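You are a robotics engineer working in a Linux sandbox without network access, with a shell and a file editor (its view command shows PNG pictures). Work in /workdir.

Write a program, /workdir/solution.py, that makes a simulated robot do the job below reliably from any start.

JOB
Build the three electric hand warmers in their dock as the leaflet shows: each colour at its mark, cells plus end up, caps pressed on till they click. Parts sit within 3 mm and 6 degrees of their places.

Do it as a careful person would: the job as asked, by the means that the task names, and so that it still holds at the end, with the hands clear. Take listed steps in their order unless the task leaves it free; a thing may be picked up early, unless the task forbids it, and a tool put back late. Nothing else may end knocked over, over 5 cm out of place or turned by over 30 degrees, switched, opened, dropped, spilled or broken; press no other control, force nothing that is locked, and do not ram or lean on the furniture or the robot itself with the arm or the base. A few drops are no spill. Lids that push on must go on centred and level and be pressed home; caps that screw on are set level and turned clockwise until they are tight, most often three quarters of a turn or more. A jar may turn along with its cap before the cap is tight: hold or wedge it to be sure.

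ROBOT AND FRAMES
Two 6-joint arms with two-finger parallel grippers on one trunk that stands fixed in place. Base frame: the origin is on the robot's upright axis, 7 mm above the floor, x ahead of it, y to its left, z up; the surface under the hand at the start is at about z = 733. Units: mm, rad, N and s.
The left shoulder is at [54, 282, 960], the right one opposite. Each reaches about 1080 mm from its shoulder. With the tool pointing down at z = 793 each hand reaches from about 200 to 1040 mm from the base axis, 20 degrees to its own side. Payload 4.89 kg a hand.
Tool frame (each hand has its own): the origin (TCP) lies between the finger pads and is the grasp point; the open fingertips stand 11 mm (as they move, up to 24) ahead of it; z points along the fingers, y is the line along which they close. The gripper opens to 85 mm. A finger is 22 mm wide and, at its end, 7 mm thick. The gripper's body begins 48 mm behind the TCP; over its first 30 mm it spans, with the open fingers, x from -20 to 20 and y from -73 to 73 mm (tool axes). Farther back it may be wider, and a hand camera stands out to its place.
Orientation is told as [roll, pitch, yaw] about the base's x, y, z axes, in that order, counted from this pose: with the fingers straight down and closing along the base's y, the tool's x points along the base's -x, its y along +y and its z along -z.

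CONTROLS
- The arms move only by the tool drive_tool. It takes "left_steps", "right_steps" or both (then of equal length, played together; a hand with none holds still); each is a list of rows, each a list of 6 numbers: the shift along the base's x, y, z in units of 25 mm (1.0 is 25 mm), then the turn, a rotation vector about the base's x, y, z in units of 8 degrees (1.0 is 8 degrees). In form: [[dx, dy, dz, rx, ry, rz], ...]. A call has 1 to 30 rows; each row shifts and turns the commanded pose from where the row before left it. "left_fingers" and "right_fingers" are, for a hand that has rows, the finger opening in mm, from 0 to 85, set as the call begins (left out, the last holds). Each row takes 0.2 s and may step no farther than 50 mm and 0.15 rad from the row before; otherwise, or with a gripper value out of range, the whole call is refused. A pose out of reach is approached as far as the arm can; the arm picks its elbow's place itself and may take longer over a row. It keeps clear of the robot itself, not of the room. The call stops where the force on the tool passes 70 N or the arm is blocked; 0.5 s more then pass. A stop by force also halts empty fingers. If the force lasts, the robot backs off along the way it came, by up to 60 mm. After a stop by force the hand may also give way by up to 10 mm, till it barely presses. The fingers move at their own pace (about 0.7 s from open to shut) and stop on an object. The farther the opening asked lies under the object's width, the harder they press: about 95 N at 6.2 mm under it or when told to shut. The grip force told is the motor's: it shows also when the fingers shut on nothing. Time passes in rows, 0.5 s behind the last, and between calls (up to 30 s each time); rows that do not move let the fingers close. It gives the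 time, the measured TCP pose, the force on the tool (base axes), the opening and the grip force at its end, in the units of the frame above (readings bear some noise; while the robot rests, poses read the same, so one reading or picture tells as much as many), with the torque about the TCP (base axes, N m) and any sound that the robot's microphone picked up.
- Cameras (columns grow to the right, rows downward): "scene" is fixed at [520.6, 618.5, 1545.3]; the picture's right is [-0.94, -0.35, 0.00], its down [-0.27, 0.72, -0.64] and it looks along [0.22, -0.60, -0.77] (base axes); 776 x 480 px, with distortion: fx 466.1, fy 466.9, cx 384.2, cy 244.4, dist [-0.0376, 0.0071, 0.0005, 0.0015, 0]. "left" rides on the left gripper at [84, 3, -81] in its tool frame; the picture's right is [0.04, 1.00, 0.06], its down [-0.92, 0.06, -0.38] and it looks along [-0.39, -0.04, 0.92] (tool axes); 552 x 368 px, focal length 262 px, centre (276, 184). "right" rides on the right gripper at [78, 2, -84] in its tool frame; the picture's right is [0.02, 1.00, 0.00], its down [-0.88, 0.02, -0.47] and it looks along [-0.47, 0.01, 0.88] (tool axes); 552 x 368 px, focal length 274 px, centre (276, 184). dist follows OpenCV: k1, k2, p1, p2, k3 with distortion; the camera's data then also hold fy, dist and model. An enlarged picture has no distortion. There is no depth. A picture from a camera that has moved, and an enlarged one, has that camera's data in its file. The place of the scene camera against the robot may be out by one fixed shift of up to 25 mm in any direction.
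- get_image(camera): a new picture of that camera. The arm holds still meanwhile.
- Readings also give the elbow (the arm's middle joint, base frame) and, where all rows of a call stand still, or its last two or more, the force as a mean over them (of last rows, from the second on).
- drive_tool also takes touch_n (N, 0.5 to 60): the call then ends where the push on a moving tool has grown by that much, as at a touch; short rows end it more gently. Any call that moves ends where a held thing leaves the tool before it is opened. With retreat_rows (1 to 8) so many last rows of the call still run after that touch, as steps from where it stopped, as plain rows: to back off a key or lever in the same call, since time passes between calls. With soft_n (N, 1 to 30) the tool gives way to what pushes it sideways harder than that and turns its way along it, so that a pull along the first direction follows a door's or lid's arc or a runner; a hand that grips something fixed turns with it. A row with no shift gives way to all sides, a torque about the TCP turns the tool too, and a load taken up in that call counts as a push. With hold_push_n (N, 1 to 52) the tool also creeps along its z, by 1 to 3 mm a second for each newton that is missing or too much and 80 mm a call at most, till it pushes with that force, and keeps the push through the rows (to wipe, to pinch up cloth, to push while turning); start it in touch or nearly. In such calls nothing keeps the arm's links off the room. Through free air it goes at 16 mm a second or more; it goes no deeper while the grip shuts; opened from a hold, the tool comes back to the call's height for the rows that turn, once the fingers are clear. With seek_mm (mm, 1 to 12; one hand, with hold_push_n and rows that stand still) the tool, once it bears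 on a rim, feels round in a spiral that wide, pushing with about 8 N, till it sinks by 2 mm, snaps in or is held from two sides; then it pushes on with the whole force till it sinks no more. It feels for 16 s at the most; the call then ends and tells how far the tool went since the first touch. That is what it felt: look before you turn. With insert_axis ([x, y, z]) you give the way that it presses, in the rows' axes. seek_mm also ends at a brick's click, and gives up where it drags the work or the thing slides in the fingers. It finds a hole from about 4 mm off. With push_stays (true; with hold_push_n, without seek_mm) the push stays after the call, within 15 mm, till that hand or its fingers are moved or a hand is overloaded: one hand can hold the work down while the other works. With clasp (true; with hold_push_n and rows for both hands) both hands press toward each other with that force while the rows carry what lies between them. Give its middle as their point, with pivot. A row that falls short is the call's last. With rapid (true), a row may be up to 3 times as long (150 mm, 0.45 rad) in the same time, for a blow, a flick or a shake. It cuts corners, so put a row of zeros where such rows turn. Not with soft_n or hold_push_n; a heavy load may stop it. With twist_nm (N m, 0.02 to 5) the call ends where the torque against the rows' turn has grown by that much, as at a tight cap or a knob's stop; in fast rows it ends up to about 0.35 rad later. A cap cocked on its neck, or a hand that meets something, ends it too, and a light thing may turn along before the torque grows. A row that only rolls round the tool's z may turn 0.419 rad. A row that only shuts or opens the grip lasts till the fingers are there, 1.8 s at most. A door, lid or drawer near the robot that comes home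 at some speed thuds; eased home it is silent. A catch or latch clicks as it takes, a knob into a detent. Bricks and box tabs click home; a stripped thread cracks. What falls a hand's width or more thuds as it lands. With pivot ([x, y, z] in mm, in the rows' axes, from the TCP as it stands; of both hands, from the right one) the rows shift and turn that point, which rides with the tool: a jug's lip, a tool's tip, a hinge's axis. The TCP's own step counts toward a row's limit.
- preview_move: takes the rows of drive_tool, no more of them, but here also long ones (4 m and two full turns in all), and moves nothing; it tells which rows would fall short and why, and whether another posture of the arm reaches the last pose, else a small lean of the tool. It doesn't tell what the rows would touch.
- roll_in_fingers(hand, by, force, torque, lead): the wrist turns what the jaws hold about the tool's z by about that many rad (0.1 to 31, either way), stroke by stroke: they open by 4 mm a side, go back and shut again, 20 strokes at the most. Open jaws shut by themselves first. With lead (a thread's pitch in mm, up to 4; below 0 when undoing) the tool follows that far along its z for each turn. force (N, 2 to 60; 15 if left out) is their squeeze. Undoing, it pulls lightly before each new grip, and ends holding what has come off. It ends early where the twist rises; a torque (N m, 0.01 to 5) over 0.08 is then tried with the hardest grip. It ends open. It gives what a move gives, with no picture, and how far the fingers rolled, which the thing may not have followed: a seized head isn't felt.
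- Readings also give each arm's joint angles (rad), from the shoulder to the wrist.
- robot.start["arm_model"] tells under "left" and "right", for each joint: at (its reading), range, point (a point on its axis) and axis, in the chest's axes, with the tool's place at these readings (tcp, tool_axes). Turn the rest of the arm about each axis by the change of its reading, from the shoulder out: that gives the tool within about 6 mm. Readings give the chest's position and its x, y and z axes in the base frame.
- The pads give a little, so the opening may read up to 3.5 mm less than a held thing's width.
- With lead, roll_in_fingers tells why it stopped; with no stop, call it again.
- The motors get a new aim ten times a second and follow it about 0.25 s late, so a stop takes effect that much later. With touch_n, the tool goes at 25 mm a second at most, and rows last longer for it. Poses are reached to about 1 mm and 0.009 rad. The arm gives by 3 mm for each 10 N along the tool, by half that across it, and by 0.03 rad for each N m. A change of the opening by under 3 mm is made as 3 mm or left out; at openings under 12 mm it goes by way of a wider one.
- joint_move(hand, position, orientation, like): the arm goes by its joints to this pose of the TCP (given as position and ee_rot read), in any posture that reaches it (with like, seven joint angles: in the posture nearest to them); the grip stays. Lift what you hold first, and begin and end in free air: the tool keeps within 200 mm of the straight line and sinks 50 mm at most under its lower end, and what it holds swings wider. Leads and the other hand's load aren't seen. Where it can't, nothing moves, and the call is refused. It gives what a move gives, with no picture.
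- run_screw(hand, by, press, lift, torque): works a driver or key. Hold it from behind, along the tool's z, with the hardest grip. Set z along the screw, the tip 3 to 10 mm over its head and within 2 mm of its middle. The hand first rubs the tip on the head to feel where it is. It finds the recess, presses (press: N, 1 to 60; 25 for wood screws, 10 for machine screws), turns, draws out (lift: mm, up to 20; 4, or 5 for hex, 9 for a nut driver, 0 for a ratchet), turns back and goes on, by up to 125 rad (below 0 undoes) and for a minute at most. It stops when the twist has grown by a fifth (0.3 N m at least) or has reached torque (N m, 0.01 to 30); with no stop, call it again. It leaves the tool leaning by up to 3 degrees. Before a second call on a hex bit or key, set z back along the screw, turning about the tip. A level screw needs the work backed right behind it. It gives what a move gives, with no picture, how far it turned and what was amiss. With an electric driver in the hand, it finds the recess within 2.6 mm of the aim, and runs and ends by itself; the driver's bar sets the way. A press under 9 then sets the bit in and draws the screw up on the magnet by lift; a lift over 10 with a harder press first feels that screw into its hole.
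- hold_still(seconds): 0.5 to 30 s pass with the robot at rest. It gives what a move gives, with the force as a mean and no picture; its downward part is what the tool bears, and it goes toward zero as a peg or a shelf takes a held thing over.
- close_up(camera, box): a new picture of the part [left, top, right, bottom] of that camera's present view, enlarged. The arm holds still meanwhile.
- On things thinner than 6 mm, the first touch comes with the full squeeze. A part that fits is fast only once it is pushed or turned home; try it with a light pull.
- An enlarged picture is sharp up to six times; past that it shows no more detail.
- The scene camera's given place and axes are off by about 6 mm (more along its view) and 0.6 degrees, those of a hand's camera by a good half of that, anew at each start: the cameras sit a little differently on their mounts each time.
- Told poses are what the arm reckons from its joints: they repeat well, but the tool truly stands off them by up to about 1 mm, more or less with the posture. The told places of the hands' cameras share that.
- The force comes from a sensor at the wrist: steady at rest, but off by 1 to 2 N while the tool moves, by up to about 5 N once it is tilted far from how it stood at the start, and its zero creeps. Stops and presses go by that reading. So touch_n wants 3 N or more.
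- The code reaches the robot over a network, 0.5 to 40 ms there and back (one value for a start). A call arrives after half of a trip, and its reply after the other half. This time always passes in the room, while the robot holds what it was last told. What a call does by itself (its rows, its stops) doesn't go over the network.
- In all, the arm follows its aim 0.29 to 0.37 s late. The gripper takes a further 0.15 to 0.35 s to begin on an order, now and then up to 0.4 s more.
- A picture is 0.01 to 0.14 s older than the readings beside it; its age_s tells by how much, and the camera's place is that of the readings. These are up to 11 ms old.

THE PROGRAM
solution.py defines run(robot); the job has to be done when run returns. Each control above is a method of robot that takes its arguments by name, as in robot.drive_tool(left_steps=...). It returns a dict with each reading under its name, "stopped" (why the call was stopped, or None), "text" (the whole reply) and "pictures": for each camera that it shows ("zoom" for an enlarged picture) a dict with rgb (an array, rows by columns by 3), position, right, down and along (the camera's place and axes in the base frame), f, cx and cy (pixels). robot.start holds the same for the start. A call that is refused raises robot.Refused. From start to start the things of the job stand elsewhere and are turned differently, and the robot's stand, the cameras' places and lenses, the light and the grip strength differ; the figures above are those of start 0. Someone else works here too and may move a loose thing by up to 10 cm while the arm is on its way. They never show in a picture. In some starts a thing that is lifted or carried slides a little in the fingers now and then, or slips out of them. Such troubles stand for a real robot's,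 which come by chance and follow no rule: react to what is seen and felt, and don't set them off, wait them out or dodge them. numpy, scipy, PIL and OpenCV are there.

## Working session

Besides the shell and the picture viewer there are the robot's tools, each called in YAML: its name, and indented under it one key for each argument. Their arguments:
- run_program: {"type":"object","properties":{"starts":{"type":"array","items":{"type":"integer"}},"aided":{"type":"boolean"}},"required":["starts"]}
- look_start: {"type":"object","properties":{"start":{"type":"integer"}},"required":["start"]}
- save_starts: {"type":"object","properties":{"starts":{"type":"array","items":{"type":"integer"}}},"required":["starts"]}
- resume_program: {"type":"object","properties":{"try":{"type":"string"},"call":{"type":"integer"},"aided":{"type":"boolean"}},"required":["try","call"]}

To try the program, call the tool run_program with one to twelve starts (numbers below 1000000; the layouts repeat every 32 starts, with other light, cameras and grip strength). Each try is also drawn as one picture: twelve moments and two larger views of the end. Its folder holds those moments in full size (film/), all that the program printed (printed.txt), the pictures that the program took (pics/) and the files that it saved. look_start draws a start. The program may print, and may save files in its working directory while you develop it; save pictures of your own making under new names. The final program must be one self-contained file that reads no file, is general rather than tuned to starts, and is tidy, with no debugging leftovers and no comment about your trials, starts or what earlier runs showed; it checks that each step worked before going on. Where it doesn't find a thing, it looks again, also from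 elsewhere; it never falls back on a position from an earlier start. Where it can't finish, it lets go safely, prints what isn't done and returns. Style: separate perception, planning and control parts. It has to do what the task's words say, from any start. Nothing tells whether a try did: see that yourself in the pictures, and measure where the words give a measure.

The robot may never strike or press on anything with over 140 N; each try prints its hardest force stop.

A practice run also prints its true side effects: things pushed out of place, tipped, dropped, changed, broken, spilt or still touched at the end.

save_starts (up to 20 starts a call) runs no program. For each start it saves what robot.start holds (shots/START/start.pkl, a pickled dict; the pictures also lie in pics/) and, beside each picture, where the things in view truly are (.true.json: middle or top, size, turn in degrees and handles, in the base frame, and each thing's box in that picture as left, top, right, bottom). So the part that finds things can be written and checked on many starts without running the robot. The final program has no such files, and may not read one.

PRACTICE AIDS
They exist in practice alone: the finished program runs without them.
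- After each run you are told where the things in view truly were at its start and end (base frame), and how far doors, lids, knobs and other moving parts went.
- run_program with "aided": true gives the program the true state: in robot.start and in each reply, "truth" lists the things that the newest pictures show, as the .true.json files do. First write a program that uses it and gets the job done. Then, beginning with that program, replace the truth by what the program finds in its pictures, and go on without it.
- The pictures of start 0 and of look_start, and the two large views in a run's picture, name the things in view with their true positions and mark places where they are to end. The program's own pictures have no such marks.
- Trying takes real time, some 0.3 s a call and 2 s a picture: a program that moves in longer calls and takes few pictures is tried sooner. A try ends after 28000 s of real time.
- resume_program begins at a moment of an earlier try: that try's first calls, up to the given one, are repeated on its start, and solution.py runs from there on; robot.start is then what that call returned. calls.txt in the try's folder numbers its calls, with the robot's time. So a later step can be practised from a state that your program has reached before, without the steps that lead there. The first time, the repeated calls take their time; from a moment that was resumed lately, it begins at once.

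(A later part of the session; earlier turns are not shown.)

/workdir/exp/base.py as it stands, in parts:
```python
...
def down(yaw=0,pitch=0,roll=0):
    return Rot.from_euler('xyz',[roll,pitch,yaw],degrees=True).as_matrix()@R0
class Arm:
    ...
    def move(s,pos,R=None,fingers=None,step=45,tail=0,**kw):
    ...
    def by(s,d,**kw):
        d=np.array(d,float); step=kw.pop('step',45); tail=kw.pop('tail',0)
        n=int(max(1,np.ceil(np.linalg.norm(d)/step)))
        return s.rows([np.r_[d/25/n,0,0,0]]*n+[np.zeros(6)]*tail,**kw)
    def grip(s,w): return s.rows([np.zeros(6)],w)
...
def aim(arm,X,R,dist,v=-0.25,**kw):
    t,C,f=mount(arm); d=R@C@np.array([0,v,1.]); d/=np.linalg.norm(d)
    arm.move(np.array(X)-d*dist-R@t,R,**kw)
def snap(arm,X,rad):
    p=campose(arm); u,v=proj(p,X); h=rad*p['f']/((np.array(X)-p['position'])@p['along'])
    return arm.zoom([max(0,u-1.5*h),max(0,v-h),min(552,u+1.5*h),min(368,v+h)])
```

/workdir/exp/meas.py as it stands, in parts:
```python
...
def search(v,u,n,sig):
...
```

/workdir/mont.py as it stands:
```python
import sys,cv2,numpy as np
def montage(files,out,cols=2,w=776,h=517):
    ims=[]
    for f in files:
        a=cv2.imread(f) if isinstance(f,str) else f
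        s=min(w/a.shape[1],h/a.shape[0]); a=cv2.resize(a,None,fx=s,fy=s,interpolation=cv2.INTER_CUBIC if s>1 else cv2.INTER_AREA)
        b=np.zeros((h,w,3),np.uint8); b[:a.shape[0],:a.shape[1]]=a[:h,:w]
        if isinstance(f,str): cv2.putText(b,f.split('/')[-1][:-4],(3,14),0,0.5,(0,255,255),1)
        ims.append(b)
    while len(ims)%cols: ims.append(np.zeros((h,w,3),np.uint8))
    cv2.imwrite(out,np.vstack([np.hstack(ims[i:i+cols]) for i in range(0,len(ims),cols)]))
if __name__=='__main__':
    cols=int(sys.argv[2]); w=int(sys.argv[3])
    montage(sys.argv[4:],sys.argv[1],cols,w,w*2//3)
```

View /workdir/tmp/a.png

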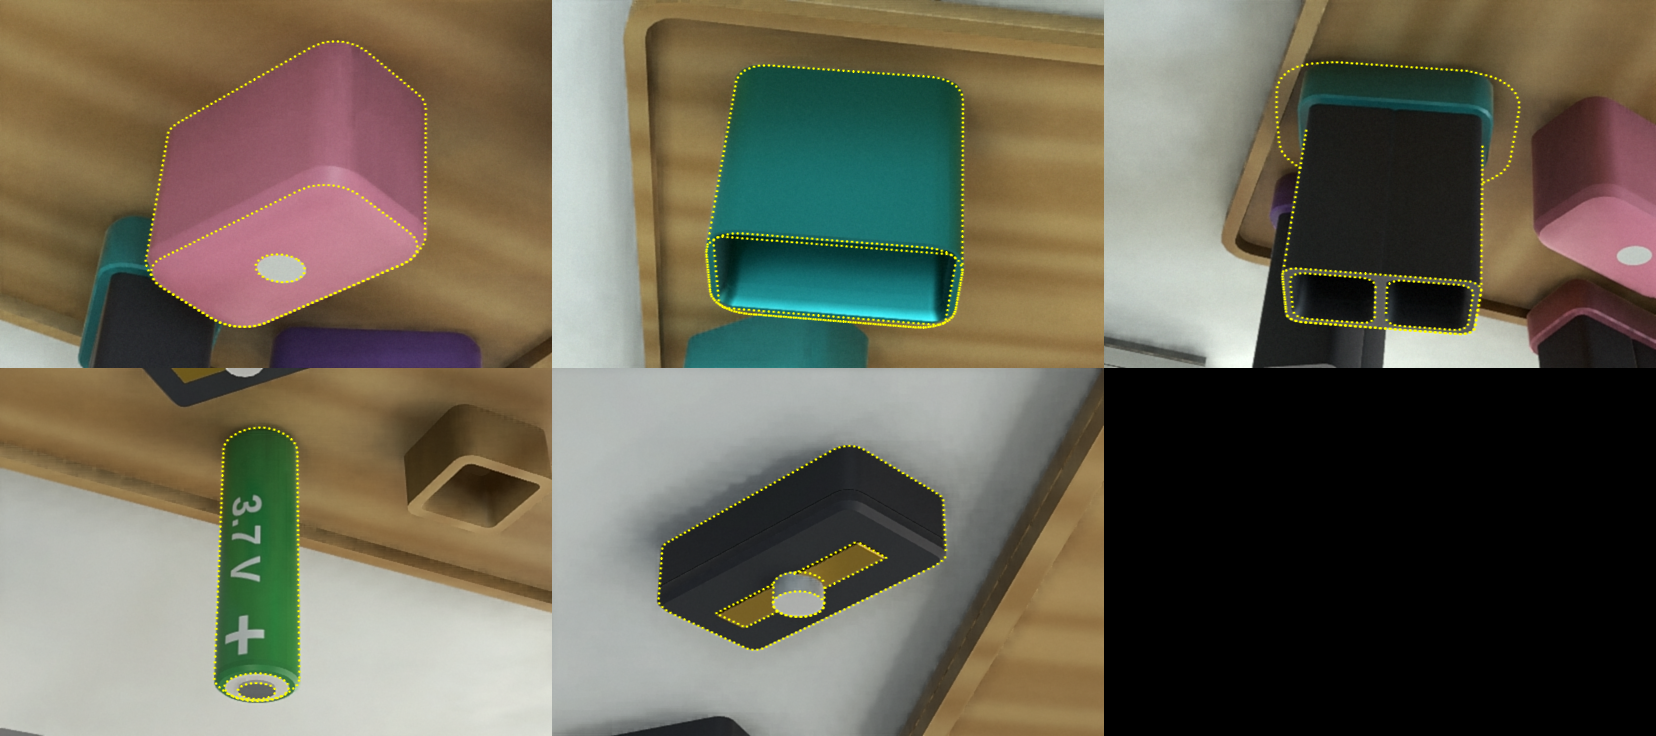

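```bash
cd /workdir && cat >> exp/base.py <<'EOF'
def fine(A,pos,R,n=4,**kw):
    A.move(pos,R,**kw)
    for i in range(n):
        e=np.array(pos)-A.pos; w=np.degrees(Rot.from_matrix(R@A.R.T).as_rotvec())
        print('    err',e,w)
        if np.abs(e).max()<0.15 and np.abs(w).max()<0.12: break
        A.move(pos,R)
EOF
cat > exp/e4.py <<'EOF'
def run(robot):
    L=Arm(robot,'left'); R=Arm(robot,'right')
    S=[]
    def keep(tag,A,p): S.append(dict(tag=tag,side=A.side,pos=A.pos.copy(),R=A.R.copy(),op=A.op,pic=p,other=(L.pos.copy(),L.R.copy(),L.op)))
    L.move([620,200,1000],down(0))
    aim(R,[620,200,1090],down(0,0,70),480,-0.3)
    for yaw,w in((0,85),(90,85),(90,40),(90,20)):
        L.move([620,200,1000],down(yaw),fingers=w,tail=5); keep('grip',R,snap(R,[620,200,1080],125))
    R.move([600,-300,1050],down(0))
    u=np.array([np.cos(np.radians(38.75)),np.sin(np.radians(38.75))])
    def do(tag,A,X,yaw,ztip,w,D,zstart,zend,touch=15):
        print('=====',tag)
        A.move([X[0],X[1],900],down(yaw),fingers=w+14)
        fine(A,[X[0],X[1],ztip+24],down(yaw))
        A.grip(w-4)
        A.move([X[0],X[1],900],down(yaw))
        A.move([D[0],D[1],900],down(38.75))
        fine(A,[D[0],D[1],zstart+25],down(38.75)); keep('over'+tag,A,snap(A,A.pos+[0,0,-45],55))
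        fine(A,[D[0],D[1],zstart],down(38.75)); keep('near'+tag,A,snap(A,A.pos+[0,0,-35],45))
        while A.pos[2]>zend:
            r=A.by([0,0,-4],step=2,touch_n=touch)
            if r['stopped']: break
        keep('in'+tag,A,snap(A,A.pos+[0,0,-35],45))
        A.grip(w+12); A.by([0,0,70]); keep('done'+tag,A,snap(A,[D[0],D[1],790],50))
    DL=np.array([843.7,31.3]); DR=np.array([843.8,30.2])
    do('core',L,[833.1,225.7],-72,783,23.5,DL,756+44+24+3,733+44+24)
    do('shell',L,[719.3,413.6],4.9,766,29,DL,812+27+24,740+27+24)
    L.move([600,300,1000],down(0))
    do('cell',R,[821.8,-367.5],0,792,17.5,DR+10.4*u,812+53+24,740+53+24)
    do('cell',R,[836,-252],0,792,17.5,DR-10.4*u,816+53+24,740+53+24)
    do('bridge',R,[695.8,-243.7],60.3,736,23,DR,820+3+24,795+3+24)
    R.move([600,-300,1000],down(0))
    do('cap',L,[829.45,290],73.6,755,29,DL,828+16+24,785+16+24)
    L.grip(12)
    L.move([*DL,860],down(38.75))
    for t in (10,20,30,40,50):
        L.by([0,0,-20],step=1,touch_n=t); L.by([0,0,3])
    L.by([0,0,60],fingers=60); keep('pressed',L,snap(L,[*DL,790],50))
    pickle.dump(S,open('S.pkl','wb'))
EOF
cat exp/base.py exp/e4.py > solution.py
```

```text
(no output)
```

run_program:
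  starts: [0]
  aided: true

```text
start 0: the program ran to its end; ended at 318 s after 302 calls; force stops 6, the hardest at 74 N; side effects: none; picture: runs/006_start0/film.png
truly, at the start (base frame, mm): pink heater core middle [903.0, 325.0, 772.0], turned 75.0 degrees; pink metal shell middle [904.0, 400.0, 763.0], turned -44.0 degrees; rechargeable cell middle [986.0, -191.0, 764.0], turned -7.0 degrees; rechargeable cell middle [951.0, -243.0, 770.0], turned -25.0 degrees; contact bridge middle [696.0, -243.0, 740.0], turned -119.0 degrees; teal heater core middle [833.0, 225.0, 769.0], turned -72.0 degrees; teal metal shell middle [719.0, 414.0, 760.0], turned 5.0 degrees; rechargeable cell middle [948.0, -366.0, 770.0], turned -173.0 degrees; rechargeable cell middle [854.0, -199.0, 770.0], turned 37.0 degrees; contact bridge middle [691.0, -333.0, 740.0], turned 39.0 degrees; purple heater core middle [890.0, 227.0, 769.0], turned 34.0 degrees; purple metal shell middle [853.0, 379.0, 760.0], turned 11.0 degrees; rechargeable cell middle [836.0, -252.0, 770.0], turned 92.0 degrees; rechargeable cell middle [822.0, -367.0, 770.0], turned -13.0 degrees; contact bridge middle [797.0, -329.0, 746.0], turned -123.0 degrees; pink warmer cap middle [830.0, 290.0, 755.0], turned -106.0 degrees
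truly, at the end (base frame, mm): pink heater core middle [903.0, 325.0, 772.0], turned 75.0 degrees; pink metal shell middle [904.0, 400.0, 763.0], turned -44.0 degrees; rechargeable cell middle [986.0, -191.0, 764.0], turned -7.0 degrees; rechargeable cell middle [951.0, -243.0, 770.0], turned -25.0 degrees; teal heater core middle [845.0, 31.0, 777.0], turned 39.0 degrees; teal metal shell middle [845.0, 31.0, 781.0], turned 39.0 degrees; rechargeable cell middle [948.0, -366.0, 770.0], turned -173.0 degrees; rechargeable cell middle [854.0, -199.0, 770.0], turned 37.0 degrees; contact bridge middle [691.0, -333.0, 740.0], turned 39.0 degrees; purple heater core middle [890.0, 227.0, 769.0], turned 34.0 degrees; purple metal shell middle [853.0, 379.0, 760.0], turned 11.0 degrees; rechargeable cell middle [929.0, 100.0, 765.0], turned -50.0 degrees; contact bridge middle [797.0, -329.0, 746.0], turned -123.0 degrees; pink warmer cap middle [845.0, 31.0, 818.0], turned -142.0 degrees; teal warmer cap middle [711.0, 312.0, 755.0], turned 41.0 degrees; purple warmer cap middle [720.0, 253.0, 755.0], turned -120.0 degrees
91.3 [846.7  31.1 898. ] [-0.11 -0.92 38.5 ] F [ 0.6  0.4 -0.2] T [-0.06  0.08 -0.02] op 41.2 0.1 ['stops so far: 5, the hardest at 74 N']
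left t 292.7 [846.7  31.3 898.4] [-0.11 -0.92 38.5 ] F [ 0.7  0.4 -0.3] T [-0.06  0.09 -0.01] op 12.4 0.0 ['stops so far: 5, the hardest at 74 N']
left t 293.6 [843.7  31.  860.6] [ 0.17  0.   39.02] F [1.2 0.6 0. ] T [-0.09  0.17  0.  ] op 12.4 0.0 ['stops so far: 5, the hardest at 74 N']
left t 296.1 [843.9  30.9 859. ] [-0.06  0.   38.96] F [0.  1.  0.7] T [-0.13  0.09  0.  ] op 12.4 0.3 ['stops so far: 5, the hardest at 74 N', "stopped in row 10 (left hand): the force on the tool changed by as much as was asked; the commanded pose now lies on the row's line, as far along as t"]
left t 296.9 [844.   30.9 861.2] [-0.06  0.   38.96] F [ 0.7  0.6 -0.5] T [-0.08  0.11 -0.01] op 12.4 0.1 ['stops so far: 5, the hardest at 74 N']
left t 300.7 [844.1  30.8 858.7] [-0.06  0.   38.96] F [-0.8  0.7  3.1] T [-0.1   0.05 -0.01] op 12.4 0.5 ['stops so far: 5, the hardest at 74 N', "stopped in row 17 (left hand): the force on the tool changed by as much as was asked; the commanded pose now lies on the row's line, as far along as t"]
left t 301.5 [844.   31.4 860.7] [-0.06  0.   38.96] F [0.4 0.5 0.5] T [-0.08  0.07 -0.01] op 12.4 0.0 ['stops so far: 5, the hardest at 74 N']
left t 306.1 [844.9  30.6 858. ] [-0.29 -0.11 39.02] F [-3.3  1.9 29.5] T [ 0.01  0.45 -0.01] op 12.4 1.4 ['stops so far: 5, the hardest at 74 N']
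left t 306.9 [844.7  30.9 858. ] [-0.4  -0.11 39.02] F [-2.3  0.7 24.4] T [-0.06  0.34 -0.01] op 12.4 0.5 ['stops so far: 5, the hardest at 74 N']
left t 311.6 [844.7  30.6 857.7] [-0.63 -0.29 39.02] F [-6.2  3.4 57.5] T [ 0.04  0.65 -0.01] op 12.8 3.3 ['stops so far: 5, the hardest at 74 N']
left t 312.4 [844.9  30.6 857.7] [-0.63 -0.17 39.02] F [-6.4  2.3 52.7] T [ 0.04  0.64 -0.01] op 12.8 2.8 ['stops so far: 5, the hardest at 74 N']
left t 315.3 [845.5  30.3 859.1] [-0.4  -0.11 39.02] F [-1.3  1.4  5.6] T [-0.14  0.39 -0.02] op 12.4 1.3 ['stops so far: 6, the hardest at 74 N', 'stopped in row 12 (left hand): the force on the tool passed its limit at 72 N (the readings are from after the stop); the commanded pose is now the me']
left t 316.1 [845.7  30.8 859.6] [-0.57 -0.34 38.96] F [0.4 0.8 0.7] T [-0.14  0.28 -0.01] op 12.4 0.2 ['stops so far: 6, the hardest at 74 N']
left t 317.7 [846.1  30.8 918.6] [-0.57 -0.34 38.96] F [ 0.5  0.7 -0.9] T [-0.1   0.06 -0.02] op 60.4 0.2 ['stops so far: 6, the hardest at 74 N']
```

```bash
cd /workdir && python3 - <<'EOF'
import re
for l in open('runs/006_start0/printed.txt').read().split('\n')[7:]:
    l=re.sub(r"'stops so far[^']*',? ?","",l); l=re.sub(r" T \[[^]]*\]","",l); l=re.sub(r"^(left|right) t [\d.]+ ","",l); l=re.sub(' +',' ',l); l=l.replace(' []','')
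    l=re.sub(r'stopped in row (\d+) \((left|right) hand\): the force on the tool ',r'STOP\1 ',l)
    print(l[:110])
    if l.startswith('===== cell'):
        n=globals().get('n',0)+1
        if n==2: break
EOF
python3 -c "
import pickle,cv2
from mont import montage
S=pickle.load(open('runs/006_start0/S.pkl','rb'))
print([(i,s['tag']) for i,s in enumerate(S)])
g=lambda i:S[i]['pic']['rgb'][...,::-1].copy()
montage([g(i) for i in (0,1,3,4,7,8,11,12,15,19,23,28)],'tmp/a.png',3,552,368)
"
```

```text
===== core
[833.7 225.1 899.4] [ -0.23 -0.23 -72.31] F [ 0.1 0.4 -0.6] op 37.2 0.2
[833.8 225.6 806.4] [ 0.23 -0.06 -71.73] F [ 0.2 0.7 -0.3] op 37.2 0.1
 err [-0.7 0.1 0.6] [-0.02 0.24 -0.27]
[832.6 225.8 807.6] [ -0.29 0.29 -72.19] F [0.5 0.6 0. ] op 37.2 0.1
 err [ 0.5 -0.1 -0.6] [-0.18 -0.36 0.19]
[832.9 225.7 807.1] [ 0.29 -0.23 -71.68] F [0.2 0.1 0.1] op 37.6 0.8
 err [ 0.2 0. -0.1] [ 0.13 0.34 -0.32]
[832.7 225.8 806.6] [ 0.17 -0.11 -72.19] F [ 0.6 0.4 -0.1] op 37.2 0.0
 err [ 0.4 -0.1 0.4] [0.06 0.2 0.19]
[833.7 226. 806.7] [ -0.29 0.4 -72.19] F [ 1.2 0.6 -0.7] op 37.2 0.0
[833.7 226. 806.8] [ -0.29 0.4 -72.19] F [ 1.3 0.4 -0.7] op 22.8 35.8
[833.2 225.2 900.4] [ -0.17 -0.17 -71.68] F [ 0.3 -0.6 -1.3] op 22.8 36.0
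[844.1 32.2 900.6] [ 0.29 0. 38.5 ] F [ 0.5 0.7 -0.6] op 22.8 35.4
[843.8 31.1 852.4] [-0.11 0.29 38.9 ] F [ 0.3 -0.4 -0.1] op 22.8 35.4
 err [-0.1 0.2 -0.4] [ 0.27 -0.15 -0.15]
[843.7 31.2 852.2] [-0.29 -0.23 38.9 ] F [ 0.1 0.7 -0.5] op 22.8 35.4
 err [ 0. 0.1 -0.2] [ 0.08 0.36 -0.15]
[843.9 31.1 850.6] [ 0.4 0.11 38.39] F [ 0.1 0.1 -0.6] op 22.8 35.5
 err [-0.2 0.2 1.4] [-0.24 -0.34 0.36]
[843.7 31.3 852.6] [-0.29 -0.17 38.9 ] F [ 0.9 0.2 -1. ] op 22.8 36.2
 err [ 0. 0. -0.6] [ 0.12 0.31 -0.15]
[843.9 31.4 851.4] [ 0.4 0.11 38.9 ] F [ 1.1 0.3 -0.5] op 22.8 35.5
[842.9 31.2 827.7] [-0.29 -0.23 38.9 ] F [ 0.8 0.2 -1.1] op 22.8 35.4
 err [ 0.8 0.1 -0.7] [ 0.08 0.36 -0.15]
[844.5 31.7 827.4] [-0.23 0.29 38.45] F [ 0.7 0.3 -0.7] op 22.8 35.5
 err [-0.8 -0.4 -0.4] [ 0.36 -0.08 0.3 ]
[843.5 31.5 827. ] [ 0.4 0.11 38.9 ] F [ 0.8 -0.1 -0.8] op 22.8 35.9
 err [ 0.2 -0.2 0. ] [-0.24 -0.34 -0.15]
[843.8 30.8 826.7] [ 0.23 -0.4 38.9 ] F [ 0.9 0.4 -0.2] op 22.8 35.8
 err [-0.1 0.5 0.3] [-0.43 0.17 -0.15]
[843.5 31.5 826.2] [-0.29 -0.17 38.39] F [ 0.8 -0.3 -0.2] op 22.8 35.3
[843.4 31.7 823.2] [-0.29 -0.17 38.39] F [ 0.5 -0.1 -1.1] op 22.8 35.9
[842.9 31.2 818.9] [-0.29 -0.06 38.39] F [-0.2 -0.1 0.2] op 22.8 35.4
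[843.4 30.9 815. ] [-0.23 0. 38.5 ] F [ 0.7 -0.3 -0.3] op 22.8 35.3
[843.4 30.9 814.6] [-0.23 0.23 38.39] F [0.7 0.3 6.3] op 22.8 35.6
[843.6 30.9 814.5] [-0.11 0.29 38.39] F [-1.4 1. 14.4] op 22.8 35.8
[843.7 30.8 814.5] [-0.11 0.23 38.39] F [-2.4 1. 19. ] op 22.8 36.3
[843.9 30.5 814.5] [-0.17 -0.23 38.62] F [-6.7 -0.4 25.2] op 22.8 36.1
[843.8 30.5 814.1] [-0.4 -0.4 38.67] F [-4.6 3. 31.7] op 22.8 36.2
[843.8 30.5 814.1] [-0.4 -0.4 38.67] F [-9. 2.4 39.6] op 22.8 36.0
[843.8 30.5 814.1] [-0.52 -0.4 38.62] F [-11.2 3.2 46.6] op 22.8 36.2
[843.8 30.5 814. ] [-0.52 -0.52 38.62] F [-11.1 3.7 51.7] op 22.8 35.9
[843.8 30.5 814. ] [-0.52 -0.52 38.62] F [-13.9 4.5 60. ] op 22.8 36.3
[843.8 30.5 813.7] [-0.63 -0.69 38.62] F [-15.4 5.1 65.2] op 22.8 36.6
[844.3 30.3 813.3] [-0.23 -0.52 38.62] F [-5.1 1.7 3.4] op 22.8 35.9 ['STOP2 passed its limit at 72 N (the rea
[844.3 30.4 813.3] [-0.23 -0.52 38.62] F [ 0.5 0.6 -0.7] op 36.0 0.1
[845.4 30.4 881.9] [-0.4 -0.57 38.62] F [ 1.3 0.6 -0.5] op 36.0 0.0
===== shell
[719.3 414.3 899.4] [ 0. -0.11 4.87] F [ 0.6 0.3 -1. ] op 42.8 0.0
[719.3 413.3 790.1] [ 0.11 -0.11 4.87] F [1.4 0.7 0.2] op 42.8 0.2
 err [ 0. 0.3 -0.1] [-0.12 0.1 0.03]
[719.4 413.4 789.8] [0. 0.4 4.87] F [0.7 0.3 0.1] op 42.8 0.1
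 err [-0.1 0.2 0.2] [ 0.03 -0.4 0.03]
[719.5 413.5 790.1] [-0.4 -0.17 4.93] F [0.7 0. 0.8] op 43.2 0.1
 err [-0.2 0.1 -0.1] [ 0.38 0.21 -0.03]
[719. 414.3 790.4] [ 0.11 -0.11 4.93] F [ 0.9 0. -0.4] op 42.8 0.0
 err [ 0.3 -0.7 -0.4] [-0.12 0.1 -0.03]
[719.5 413.1 789.1] [ 0.11 -0.11 4.93] F [ 0.5 -0.3 0.1] op 43.2 0.5
[719.5 413. 789.1] [ 0.11 -0.11 4.93] F [ 0.6 -0.3 0. ] op 28.4 35.7
[718.7 414.1 900.5] [0. 0.23 4.93] F [ 1. 0. -1.6] op 28.4 35.7
[844.2 31.6 899. ] [ 0. 0. 38.62] F [ 0. 1.6 -0.4] op 28.4 36.0
[844. 30.6 888.8] [-0.11 -0.11 38.5 ] F [ 0.9 -0.4 -0.1] op 28.4 35.5
 err [-0.3 0.7 -0.8] [0.02 0.16 0.25]
[843.5 31.8 888.1] [-0.06 -0.11 39.02] F [1.2 0.2 0.3] op 28.4 35.7
 err [ 0.2 -0.5 -0.1] [-0.03 0.13 -0.27]
[843.5 31.9 888.2] [ 0.11 0.4 38.96] F [ 1.3 -0.3 0. ] op 28.4 35.5
 err [ 0.2 -0.6 -0.2] [ 0.16 -0.38 -0.21]
[844.1 31. 888.1] [-0.11 -0.11 38.5 ] F [ 0.7 1.1 -1.1] op 28.4 35.6
 err [-0.4 0.3 -0.1] [0.02 0.16 0.25]
[844.1 31. 888.2] [-0.11 -0.11 38.5 ] F [ 0.8 0.9 -1. ] op 28.4 35.2
[842.7 31.2 862.6] [ 0.11 0. 39.02] F [ 0.6 0.4 -0.6] op 28.4 35.9
 err [1. 0.1 0.4] [-0.09 -0.07 -0.27]
[843.5 31.6 862.3] [ 0.11 0.11 39.02] F [ 1.1 0. -0.3] op 28.4 36.0
 err [ 0.2 -0.3 0.7] [-0.02 -0.16 -0.27]
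[843.8 30.6 863.2] [ 0.11 0.11 38.5 ] F [ 0.6 0.4 -0.6] op 28.4 35.7
 err [-0.1 0.7 -0.2] [-0.02 -0.16 0.25]
[844.4 32. 863.3] [ 0.11 0.11 38.5 ] F [ 1.3 0. -1. ] op 28.4 35.6
 err [-0.7 -0.7 -0.3] [-0.02 -0.16 0.25]
[843.8 30.9 862.8] [ 0. -0.4 39.02] F [1.3 0.4 0.1] op 28.4 35.9
[844. 30.7 858.6] [ 0. -0.4 39.02] F [ 0.5 0. -1.1] op 28.4 35.9
[843.8 30.8 854.6] [ 0. -0.4 39.02] F [ 1. 0.2 -0.7] op 28.4 35.9
[843.8 30.8 851.5] [ 0. -0.4 39.02] F [ 0.4 0.7 -1.1] op 28.4 34.8
[844. 30.9 847. ] [ 0. -0.4 39.02] F [ 0. 0.3 -0.1] op 28.4 35.7
[843.9 30.9 843. ] [ 0. -0.4 39.02] F [ 0.7 -0.2 0. ] op 28.4 35.5
[843.8 30.9 838.6] [ 0. -0.4 39.02] F [ 0.3 1. -0.8] op 28.4 35.8
[843.9 30.9 835.5] [ 0. -0.4 39.02] F [ 0.3 0. -0.8] op 28.4 35.5
[844.1 31. 831.2] [ 0. -0.4 39.02] F [ 0.3 0.2 -0.8] op 28.4 36.1
[844.1 30.7 826.9] [ 0. -0.4 39.02] F [ 0.2 0.7 -0.4] op 28.4 36.2
[843.9 31. 822.6] [ 0. -0.4 39.02] F [ 0.2 0.6 -1.3] op 28.4 35.6
[844. 31. 819.7] [ 0. -0.4 39.02] F [ 0.8 0. -0.4] op 28.4 35.7
[843.9 31.1 815.4] [ 0. -0.4 39.02] F [ 0.6 -0.1 -1. ] op 28.4 35.9
[844.1 30.9 811.4] [ 0. -0.4 39.02] F [0.4 0.2 0. ] op 28.4 36.0
[844. 31. 810.5] [-0.11 -0.29 39.02] F [-0.4 0.8 5.8] op 28.4 35.5
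[843.9 30.9 810.4] [-0.11 -0.4 39.02] F [-0.2 1.9 11.8] op 28.4 35.9
[844.1 30.9 810.3] [ 0. -0.29 38.9 ] F [-3.7 2.4 19.7] op 28.4 36.3
[844. 30.9 810.2] [-0.11 -0.4 39.02] F [-2.8 3.3 26.3] op 28.4 36.2
[844.1 30.8 810.2] [-0.11 -0.4 39.02] F [-4.1 3.9 33.1] op 28.4 36.1
[844.2 30.7 810. ] [-0.11 -0.52 39.02] F [-5.8 4.5 40. ] op 28.4 35.9
[844.3 30.5 809.5] [-0.17 -0.69 39.02] F [-8.1 5.1 46.7] op 28.4 36.6
[844.4 30.6 809.3] [-0.63 -0.86 38.9 ] F [-9.3 3.8 51.1] op 28.4 36.4
[844.8 30.7 807.2] [-0.63 -0.97 38.9 ] F [-10. 5.3 55.2] op 28.4 38.6
[844.9 31. 803.3] [-0.52 -0.97 38.9 ] F [-10.6 4.6 54.7] op 28.4 39.5
[845.4 31.3 798.2] [-0.4 -1.03 38.9 ] F [-9.6 7.3 52.8] op 28.4 38.4
[845.7 31.2 795. ] [-0.29 -1.09 38.9 ] F [-9.7 6.7 53.7] op 28.4 38.8
[845.8 31.4 790.6] [-0.29 -1.09 38.9 ] F [-8.7 6.8 53.9] op 28.4 38.1
[846. 31.6 790.6] [-0.29 -1.09 38.9 ] F [ 0.6 -0.3 0.2] op 41.2 0.0
[843.6 30.9 828.9] [-0.11 -0.23 38.9 ] F [ 1.1 -0.2 -0.4] op 41.2 0.4
[599.3 300.2 999.2] [-0.29 0. 0.06] F [ 0.8 -0.1 -0.7] op 41.2 0.0
===== cell
[ 821.8 -367.1 900.3] [0. 0.23 0. ] F [ 0.1 -0.2 -0.6] op 31.2 0.0
[ 821.7 -368. 816.3] [0. 0. 0.] F [ 0. -0.2 0.2] op 31.2 0.0
 err [ 0.1 0.5 -0.3] [0. 0. 0.]
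[ 821.8 -367.9 815.8] [0. 0. 0.] F [ 0.3 0.1 -0.1] op 31.2 0.3
 err [0. 0.4 0.2] [0. 0. 0.]
[ 821.5 -366.9 815.6] [0. 0. 0.] F [0.5 0.2 0.1] op 31.2 0.2
 err [ 0.3 -0.6 0.4] [0. 0. 0.]
[ 822.1 -368. 815.8] [0. 0. 0.] F [ 0.7 -0.6 -0.5] op 31.2 0.1
 err [-0.3 0.5 0.2] [0. 0. 0.]
[ 821.9 -366.8 815.9] [0. 0. 0.] F [ 0.4 -0.5 -0.4] op 31.2 0.0
[ 821.9 -366.8 816. ] [0. 0. 0.] F [ 0.3 -0.7 -0.5] op 17.2 36.0
[ 821.7 -367.8 900.4] [0. 0.11 0. ] F [ 0.2 0. -0.9] op 17.2 36.3
[849.6 28.8 899.8] [ 0.17 -0.52 38.1 ] F [ 0.6 -0.5 0.1] op 17.2 36.3 ['right hand out of reach, approached as
[849.2 29.6 902.5] [ 0.11 -0.57 37.99] F [ 0.2 -0.4 -1.2] op 17.2 36.1 ['right hand out of reach, approached a
 err [ 2.71 7.11 11.5 ] [-0.45 0.38 0.76]
[848.7 30.6 904.5] [-0.29 -0.57 38.5 ] F [ 0.6 -0.2 -1. ] op 17.2 36.2 ['right hand out of reach, approached a
 err [3.21 6.11 9.5 ] [-0.13 0.63 0.25]
[848.7 30.4 905.2] [-0.29 -0.57 38.5 ] F [ 1.4 -0.2 -0.7] op 17.2 35.8 ['right hand out of reach, approached a
 err [3.21 6.31 8.8 ] [-0.13 0.63 0.25]
[848.1 31.3 906. ] [-0.29 -0.69 38.5 ] F [ 0.6 0. -1.2] op 17.2 36.4 ['right hand out of reach, approached as 
 err [3.81 5.41 8. ] [-0.21 0.72 0.25]
[848. 31.3 906.9] [-0.29 -0.69 38.5 ] F [ 0.3 0. -0.6] op 17.2 35.7 ['right hand out of reach, approached as f
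[848.5 33.9 897.9] [-0.29 -0.57 38.5 ] F [ 0.9 0. -1. ] op 17.2 36.2 ['right hand out of reach, approached as 
 err [ 3.41 2.81 -8.9 ] [-0.13 0.63 0.25]
[849.6 34.1 893.7] [ 0.23 -0.69 38.39] F [ 1.1 0. -0.7] op 17.2 35.9 ['right hand out of reach, approached as 
 err [ 2.31 2.61 -4.7 ] [-0.61 0.39 0.36]
[849.1 35.2 890. ] [-0.29 -0.57 39.02] F [ 0.7 -0.2 -0.5] op 17.2 36.0 ['right hand out of reach, approached a
 err [ 2.81 1.51 -1. ] [-0.14 0.63 -0.27]
[849.3 35.2 889.3] [-0.29 -0.52 39.02] F [ 0.6 0.3 -0.5] op 17.2 36.7 ['right hand out of reach, approached as
 err [ 2.61 1.51 -0.3 ] [-0.1 0.58 -0.27]
[849.4 35.1 889.1] [ 0.17 -0.57 38.5 ] F [ 0.3 -0.5 0.1] op 17.2 36.2 ['right hand out of reach, approached as
[849.1 35. 885.5] [ 0.11 -0.57 38.5 ] F [ 0.7 -0.2 -0.3] op 17.2 35.6
[848.7 35.1 884.4] [ 0.11 -0.69 38.5 ] F [ 0.3 -0.6 5.1] op 17.2 36.5
[848.5 35.1 884.3] [ 0.11 -0.92 38.5 ] F [ 0.5 -0.2 12.2] op 17.2 36.2
[848.6 35.3 884.2] [ 0.11 -1.03 38.5 ] F [ 0.5 -0.1 18.1] op 17.2 36.8
[848.9 35.3 884.1] [ 0.11 -1.2 38.5 ] F [ 0.4 0.4 23.6] op 17.2 36.2
[850.1 35.8 883.6] [-0.11 -1.49 38.5 ] F [ 2. 1.2 28.5] op 17.2 36.6
[850.6 35.9 883.6] [-0.11 -1.83 38.5 ] F [ 3.2 2.1 34.3] op 17.2 36.3
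[852. 36.6 882.7] [-0.17 -2.18 38.62] F [ 5.3 4.3 37.9] op 17.2 36.3
[852.7 37.4 877.5] [-0.17 -2.41 38.56] F [ 7.8 5.3 36.7] op 17.2 38.8
[853.1 38.1 874.1] [-0.29 -2.58 38.62] F [ 8.9 6.2 37.7] op 17.2 36.6
[853.6 37.9 872.1] [-0.17 -2.69 38.62] F [10. 8.1 40.5] op 17.2 36.3
[854.1 38.7 870.7] [-0.29 -2.92 38.62] F [11.4 8.9 44.3] op 17.2 36.1
[855. 39.2 869.3] [-0.29 -3.09 38.62] F [12.6 10.1 47.6] op 17.2 36.0
[856.1 40.2 866.8] [-0.4 -3.5 38.62] F [15.8 13.3 50.2] op 17.2 37.6
[854.4 39. 853.4] [-0.29 -2.81 38.62] F [13.2 10. 35. ] op 17.2 36.9
[854.5 39.1 853.3] [-0.29 -2.69 38.62] F [14.1 10.2 41.5] op 17.2 36.2
[855.2 39.9 852.2] [-0.4 -3.15 38.62] F [16.3 12.5 45.8] op 17.2 36.0
[856.5 40.5 850.8] [-0.4 -3.32 38.62] F [18. 14.5 48.2] op 17.2 36.7
[857. 41. 848.6] [-0.52 -3.5 38.73] F [19.7 14.7 50.7] op 17.2 37.9
[857.1 41.2 845.4] [-0.52 -3.38 38.73] F [20.2 15.1 51.7] op 17.2 37.6
[857.2 41.7 839.5] [-0.46 -3.38 38.56] F [21.5 15.6 49.3] op 16.8 36.6
[857.1 41.3 838. ] [-0.4 -3.21 38.67] F [21.2 17.2 52. ] op 16.8 33.0
[857.9 41.9 837.1] [-0.52 -3.21 38.67] F [22.6 18.6 58.4] op 16.8 33.0
[859.2 41.9 837.1] [-0.4 -3.5 38.62] F [1. 1.2 1.4] op 16.8 32.9 ['STOP2 passed its limit at 70 N (the reading
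[859.1 42.3 835.5] [-0.4 -3.5 38.62] F [0.4 0.1 0.1] op 29.6 0.2
[857.9 40.9 905.6] [-0.4 -3.61 38.62] F [ 0.7 -0.1 -0.5] op 29.6 0.5
===== cell
[(0, 'grip'), (1, 'grip'), (2, 'grip'), (3, 'grip'), (4, 'overcore'), (5, 'nearcore'), (6, 'incore'), (7, 'donecore'), (8, 'overshell'), (9, 'nearshell'), (10, 'inshell'), (11, 'doneshell'), (12, 'overcell'), (13, 'nearcell'), (14, 'incell'), (15, 'donecell'), (16, 'overcell'), (17, 'nearcell'), (18, 'incell'), (19, 'donecell'), (20, 'overbridge'), (21, 'nearbridge'), (22, 'inbridge'), (23, 'donebridge'), (24, 'overcap'), (25, 'nearcap'), (26, 'incap'), (27, 'donecap'), (28, 'pressed')]
```

View /workdir/tmp/a.png

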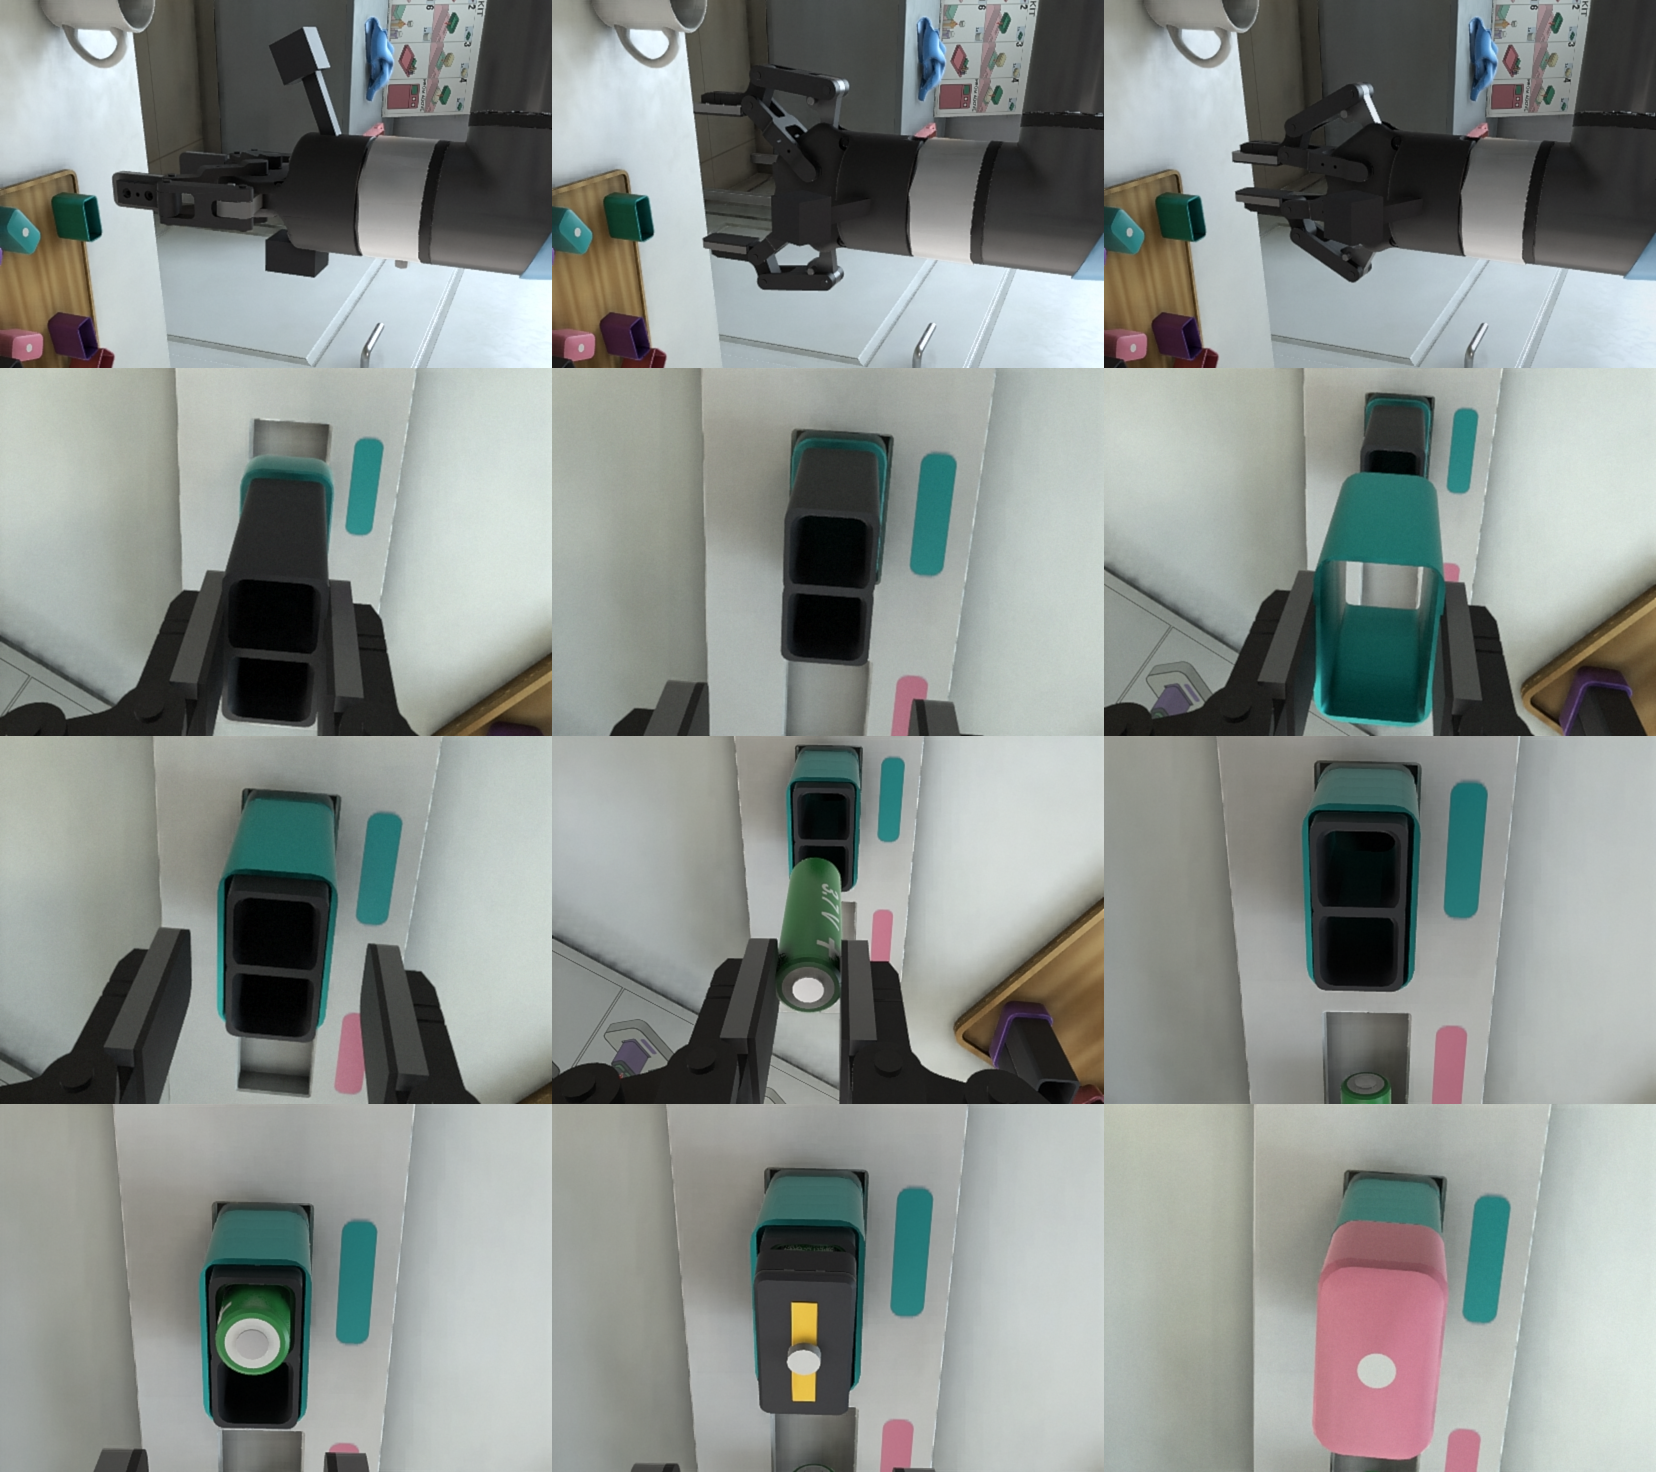

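```bash
cd /workdir && python3 - <<'EOF'
import re
txt=open('runs/006_start0/printed.txt').read()
secs=txt.split('=====')
for s in secs[4:]:
    L=[l for l in s.split('\n') if 'err' not in l]
    print('==',L[0]); k=0
    for l in L[20:]:
        l=re.sub(r"'stops so far[^']*',? ?","",l); l=re.sub(r" T \[[^]]*\]","",l); l=re.sub(r"^(left|right) t [\d.]+ ","",l); l=re.sub(' +',' ',l); l=l.replace(' []','')
        l=re.sub(r'stopped in row (\d+) \((left|right) hand\): the force on the tool ',r'STOP\1 ',l)
        m=re.search(r'F \[([^]]*)\]',l)
        if m and (abs(float(m.group(1).split()[2]))>2 or 'sound' in l or 'click' in l):
            print(l[:150]); k+=1
            if k>7: break
print([l[-100:] for l in txt.split('\n') if 'click' in l or 'sound' in l or 'heard' in l])
EOF
cat > exp/e5.py <<'EOF'
def run(robot):
    L=Arm(robot,'left'); R=Arm(robot,'right')
    L.move([800,100,900],down(38),tail=3)
    for ax,st in ((0,.25/25),(1,.25/25),(2,.25/25),(3,.13/8),(5,.13/8)):
        out=[]
        for k in [1]*9+[-1]*9:
            row=[0.]*6; row[ax]=k*st
            r=robot.drive_tool(left_steps=[row]); out.append(np.r_[r['left_position'],np.degrees(r['left_ee_rot'])])
        print(ax); print((np.array(out)-[800,100,900,0,0,38]).T.round(1))
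    for i in range(3):
        r=robot.drive_tool(left_steps=[[-1.9,0.5,0,0,0,1]]*3); print(r['left_position'],r['left_ee_rot'])
        r=robot.drive_tool(left_steps=[[0]*6]); print(r['left_position'],r['left_ee_rot'])
        r=robot.drive_tool(left_steps=[[1.9,-0.5,0,0,0,-1]]*3); print(r['left_position'],r['left_ee_rot'])
        r=robot.drive_tool(left_steps=[[0]*6]); print(r['left_position'],r['left_ee_rot'])
    r=robot.preview_move(left_steps=[[4,0,0,0,0,0],[4,0,0,0,0,0]]); print({k:v for k,v in r.items() if k!='truth'})
    r=robot.get_image(camera='left'); print({k:v for k,v in r.items() if k not in('truth','pictures')})
    t=time.time()
    for i in range(5): robot.get_image(camera='left')
    print('pic',(time.time()-t)/5); t=time.time()
    for i in range(5): robot.drive_tool(left_steps=[[0]*6])
    print('call',(time.time()-t)/5); t=time.time()
    for i in range(2): robot.drive_tool(left_steps=[[0]*6]*20)
    print('call20',(time.time()-t)/2); t=time.time()
    a=np.random.rand(300,300); t=time.process_time(); [np.exp(a) for i in range(1000)]; print('cpu',time.process_time()-t)
EOF
cat exp/base.py exp/e5.py > solution.py; python3 -c "
import numpy as np,time
a=np.random.rand(300,300); t=time.process_time(); [np.exp(a) for i in range(1000)]; print('cpu',time.process_time()-t)"
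```

```text
==  cell
[836.5 24.6 837. ] [ 0.11 0.11 38.62] F [-1. -1.4 7. ] op 17.2 40.3
[836.5 24.8 837. ] [ 0.11 0. 38.62] F [-1. -1.3 13.6] op 17.2 40.3
[836.4 24.6 837. ] [ 0.23 -0.17 38.62] F [-3.7 -3. 19.4] op 17.2 40.1
[836.5 24.5 836.9] [ 0.23 -0.17 38.62] F [-5.2 -3.7 25.1] op 17.2 39.9
[836.6 24.3 836.8] [ 0.11 -0.29 38.62] F [-6.6 -4.7 32. ] op 17.2 39.2
[836.9 23.9 836.6] [-0.23 -0.52 38.5 ] F [-5.5 -5.9 37.9] op 17.2 38.1
[836.9 24. 836.3] [-0.4 -0.69 38.5 ] F [-6.9 -6.4 43.4] op 17.2 39.3
[837.4 24.6 831.1] [-0.29 -0.69 38.5 ] F [-4.7 -5.5 41.2] op 17.2 39.7
==  bridge
[844.7 30.4 841. ] [-0.23 -0.11 38.62] F [-0.3 -0.9 2.6] op 22.4 36.9
[844.7 30.4 841. ] [-0.29 -0.17 38.62] F [-0.5 -0.9 9.9] op 22.4 35.9
[844.7 30.4 841. ] [-0.29 -0.17 38.62] F [-1. -1.1 16.5] op 22.4 36.4
[844.7 30.4 841. ] [-0.29 -0.17 38.62] F [-1.6 -1.2 22.9] op 22.4 36.2
[844.7 30.5 840.8] [-0.29 -0.29 38.67] F [-2.6 -1.8 30. ] op 22.4 36.9
[845.1 30.9 840.6] [-0.4 -0.46 38.67] F [-1. -1.3 33.8] op 22.4 36.4
[845.3 30.8 840. ] [-0.52 -0.69 38.67] F [-2.4 -2.4 40.2] op 22.4 36.3
[845.5 30.9 839.6] [-0.57 -0.69 38.62] F [-4.3 -2.8 45.9] op 22.4 36.8
==  cap
[844.2 30.9 842.6] [ 0.11 -0.17 38.62] F [0.3 1. 4. ] op 28.4 34.4
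[844.5 30.7 842.5] [ 0. -0.06 38.62] F [-1.1 1.9 10.7] op 28.4 34.2
[844.6 30.7 842.4] [ 0. -0.06 38.62] F [-2.8 2.2 17.7] op 28.4 34.3
[844.6 30.6 842.3] [-0.11 -0.23 38.67] F [-4.2 2.7 24.4] op 28.4 34.1
[844.4 30.7 842.2] [-0.17 -0.29 38.67] F [-4.1 1.6 31.4] op 28.4 34.7
[844.2 30.8 841.3] [-0.11 -0.11 38.56] F [-7.5 4.2 37.3] op 28.4 34.0 ['heard: snap', ]
[844.3 30.8 841.3] [-0.11 -0.11 38.56] F [-8.3 5.1 43. ] op 28.4 34.4
[844.3 30.7 841.2] [-0.17 -0.29 38.62] F [-9.9 5.4 50. ] op 28.4 34.0
["4.2 37.3] T [-0.11  0.51  0.01] op 28.4 34.0 ['heard: snap', 'stops so far: 4, the hardest at 74 N']"]
cpu 0.6301978210000001
```

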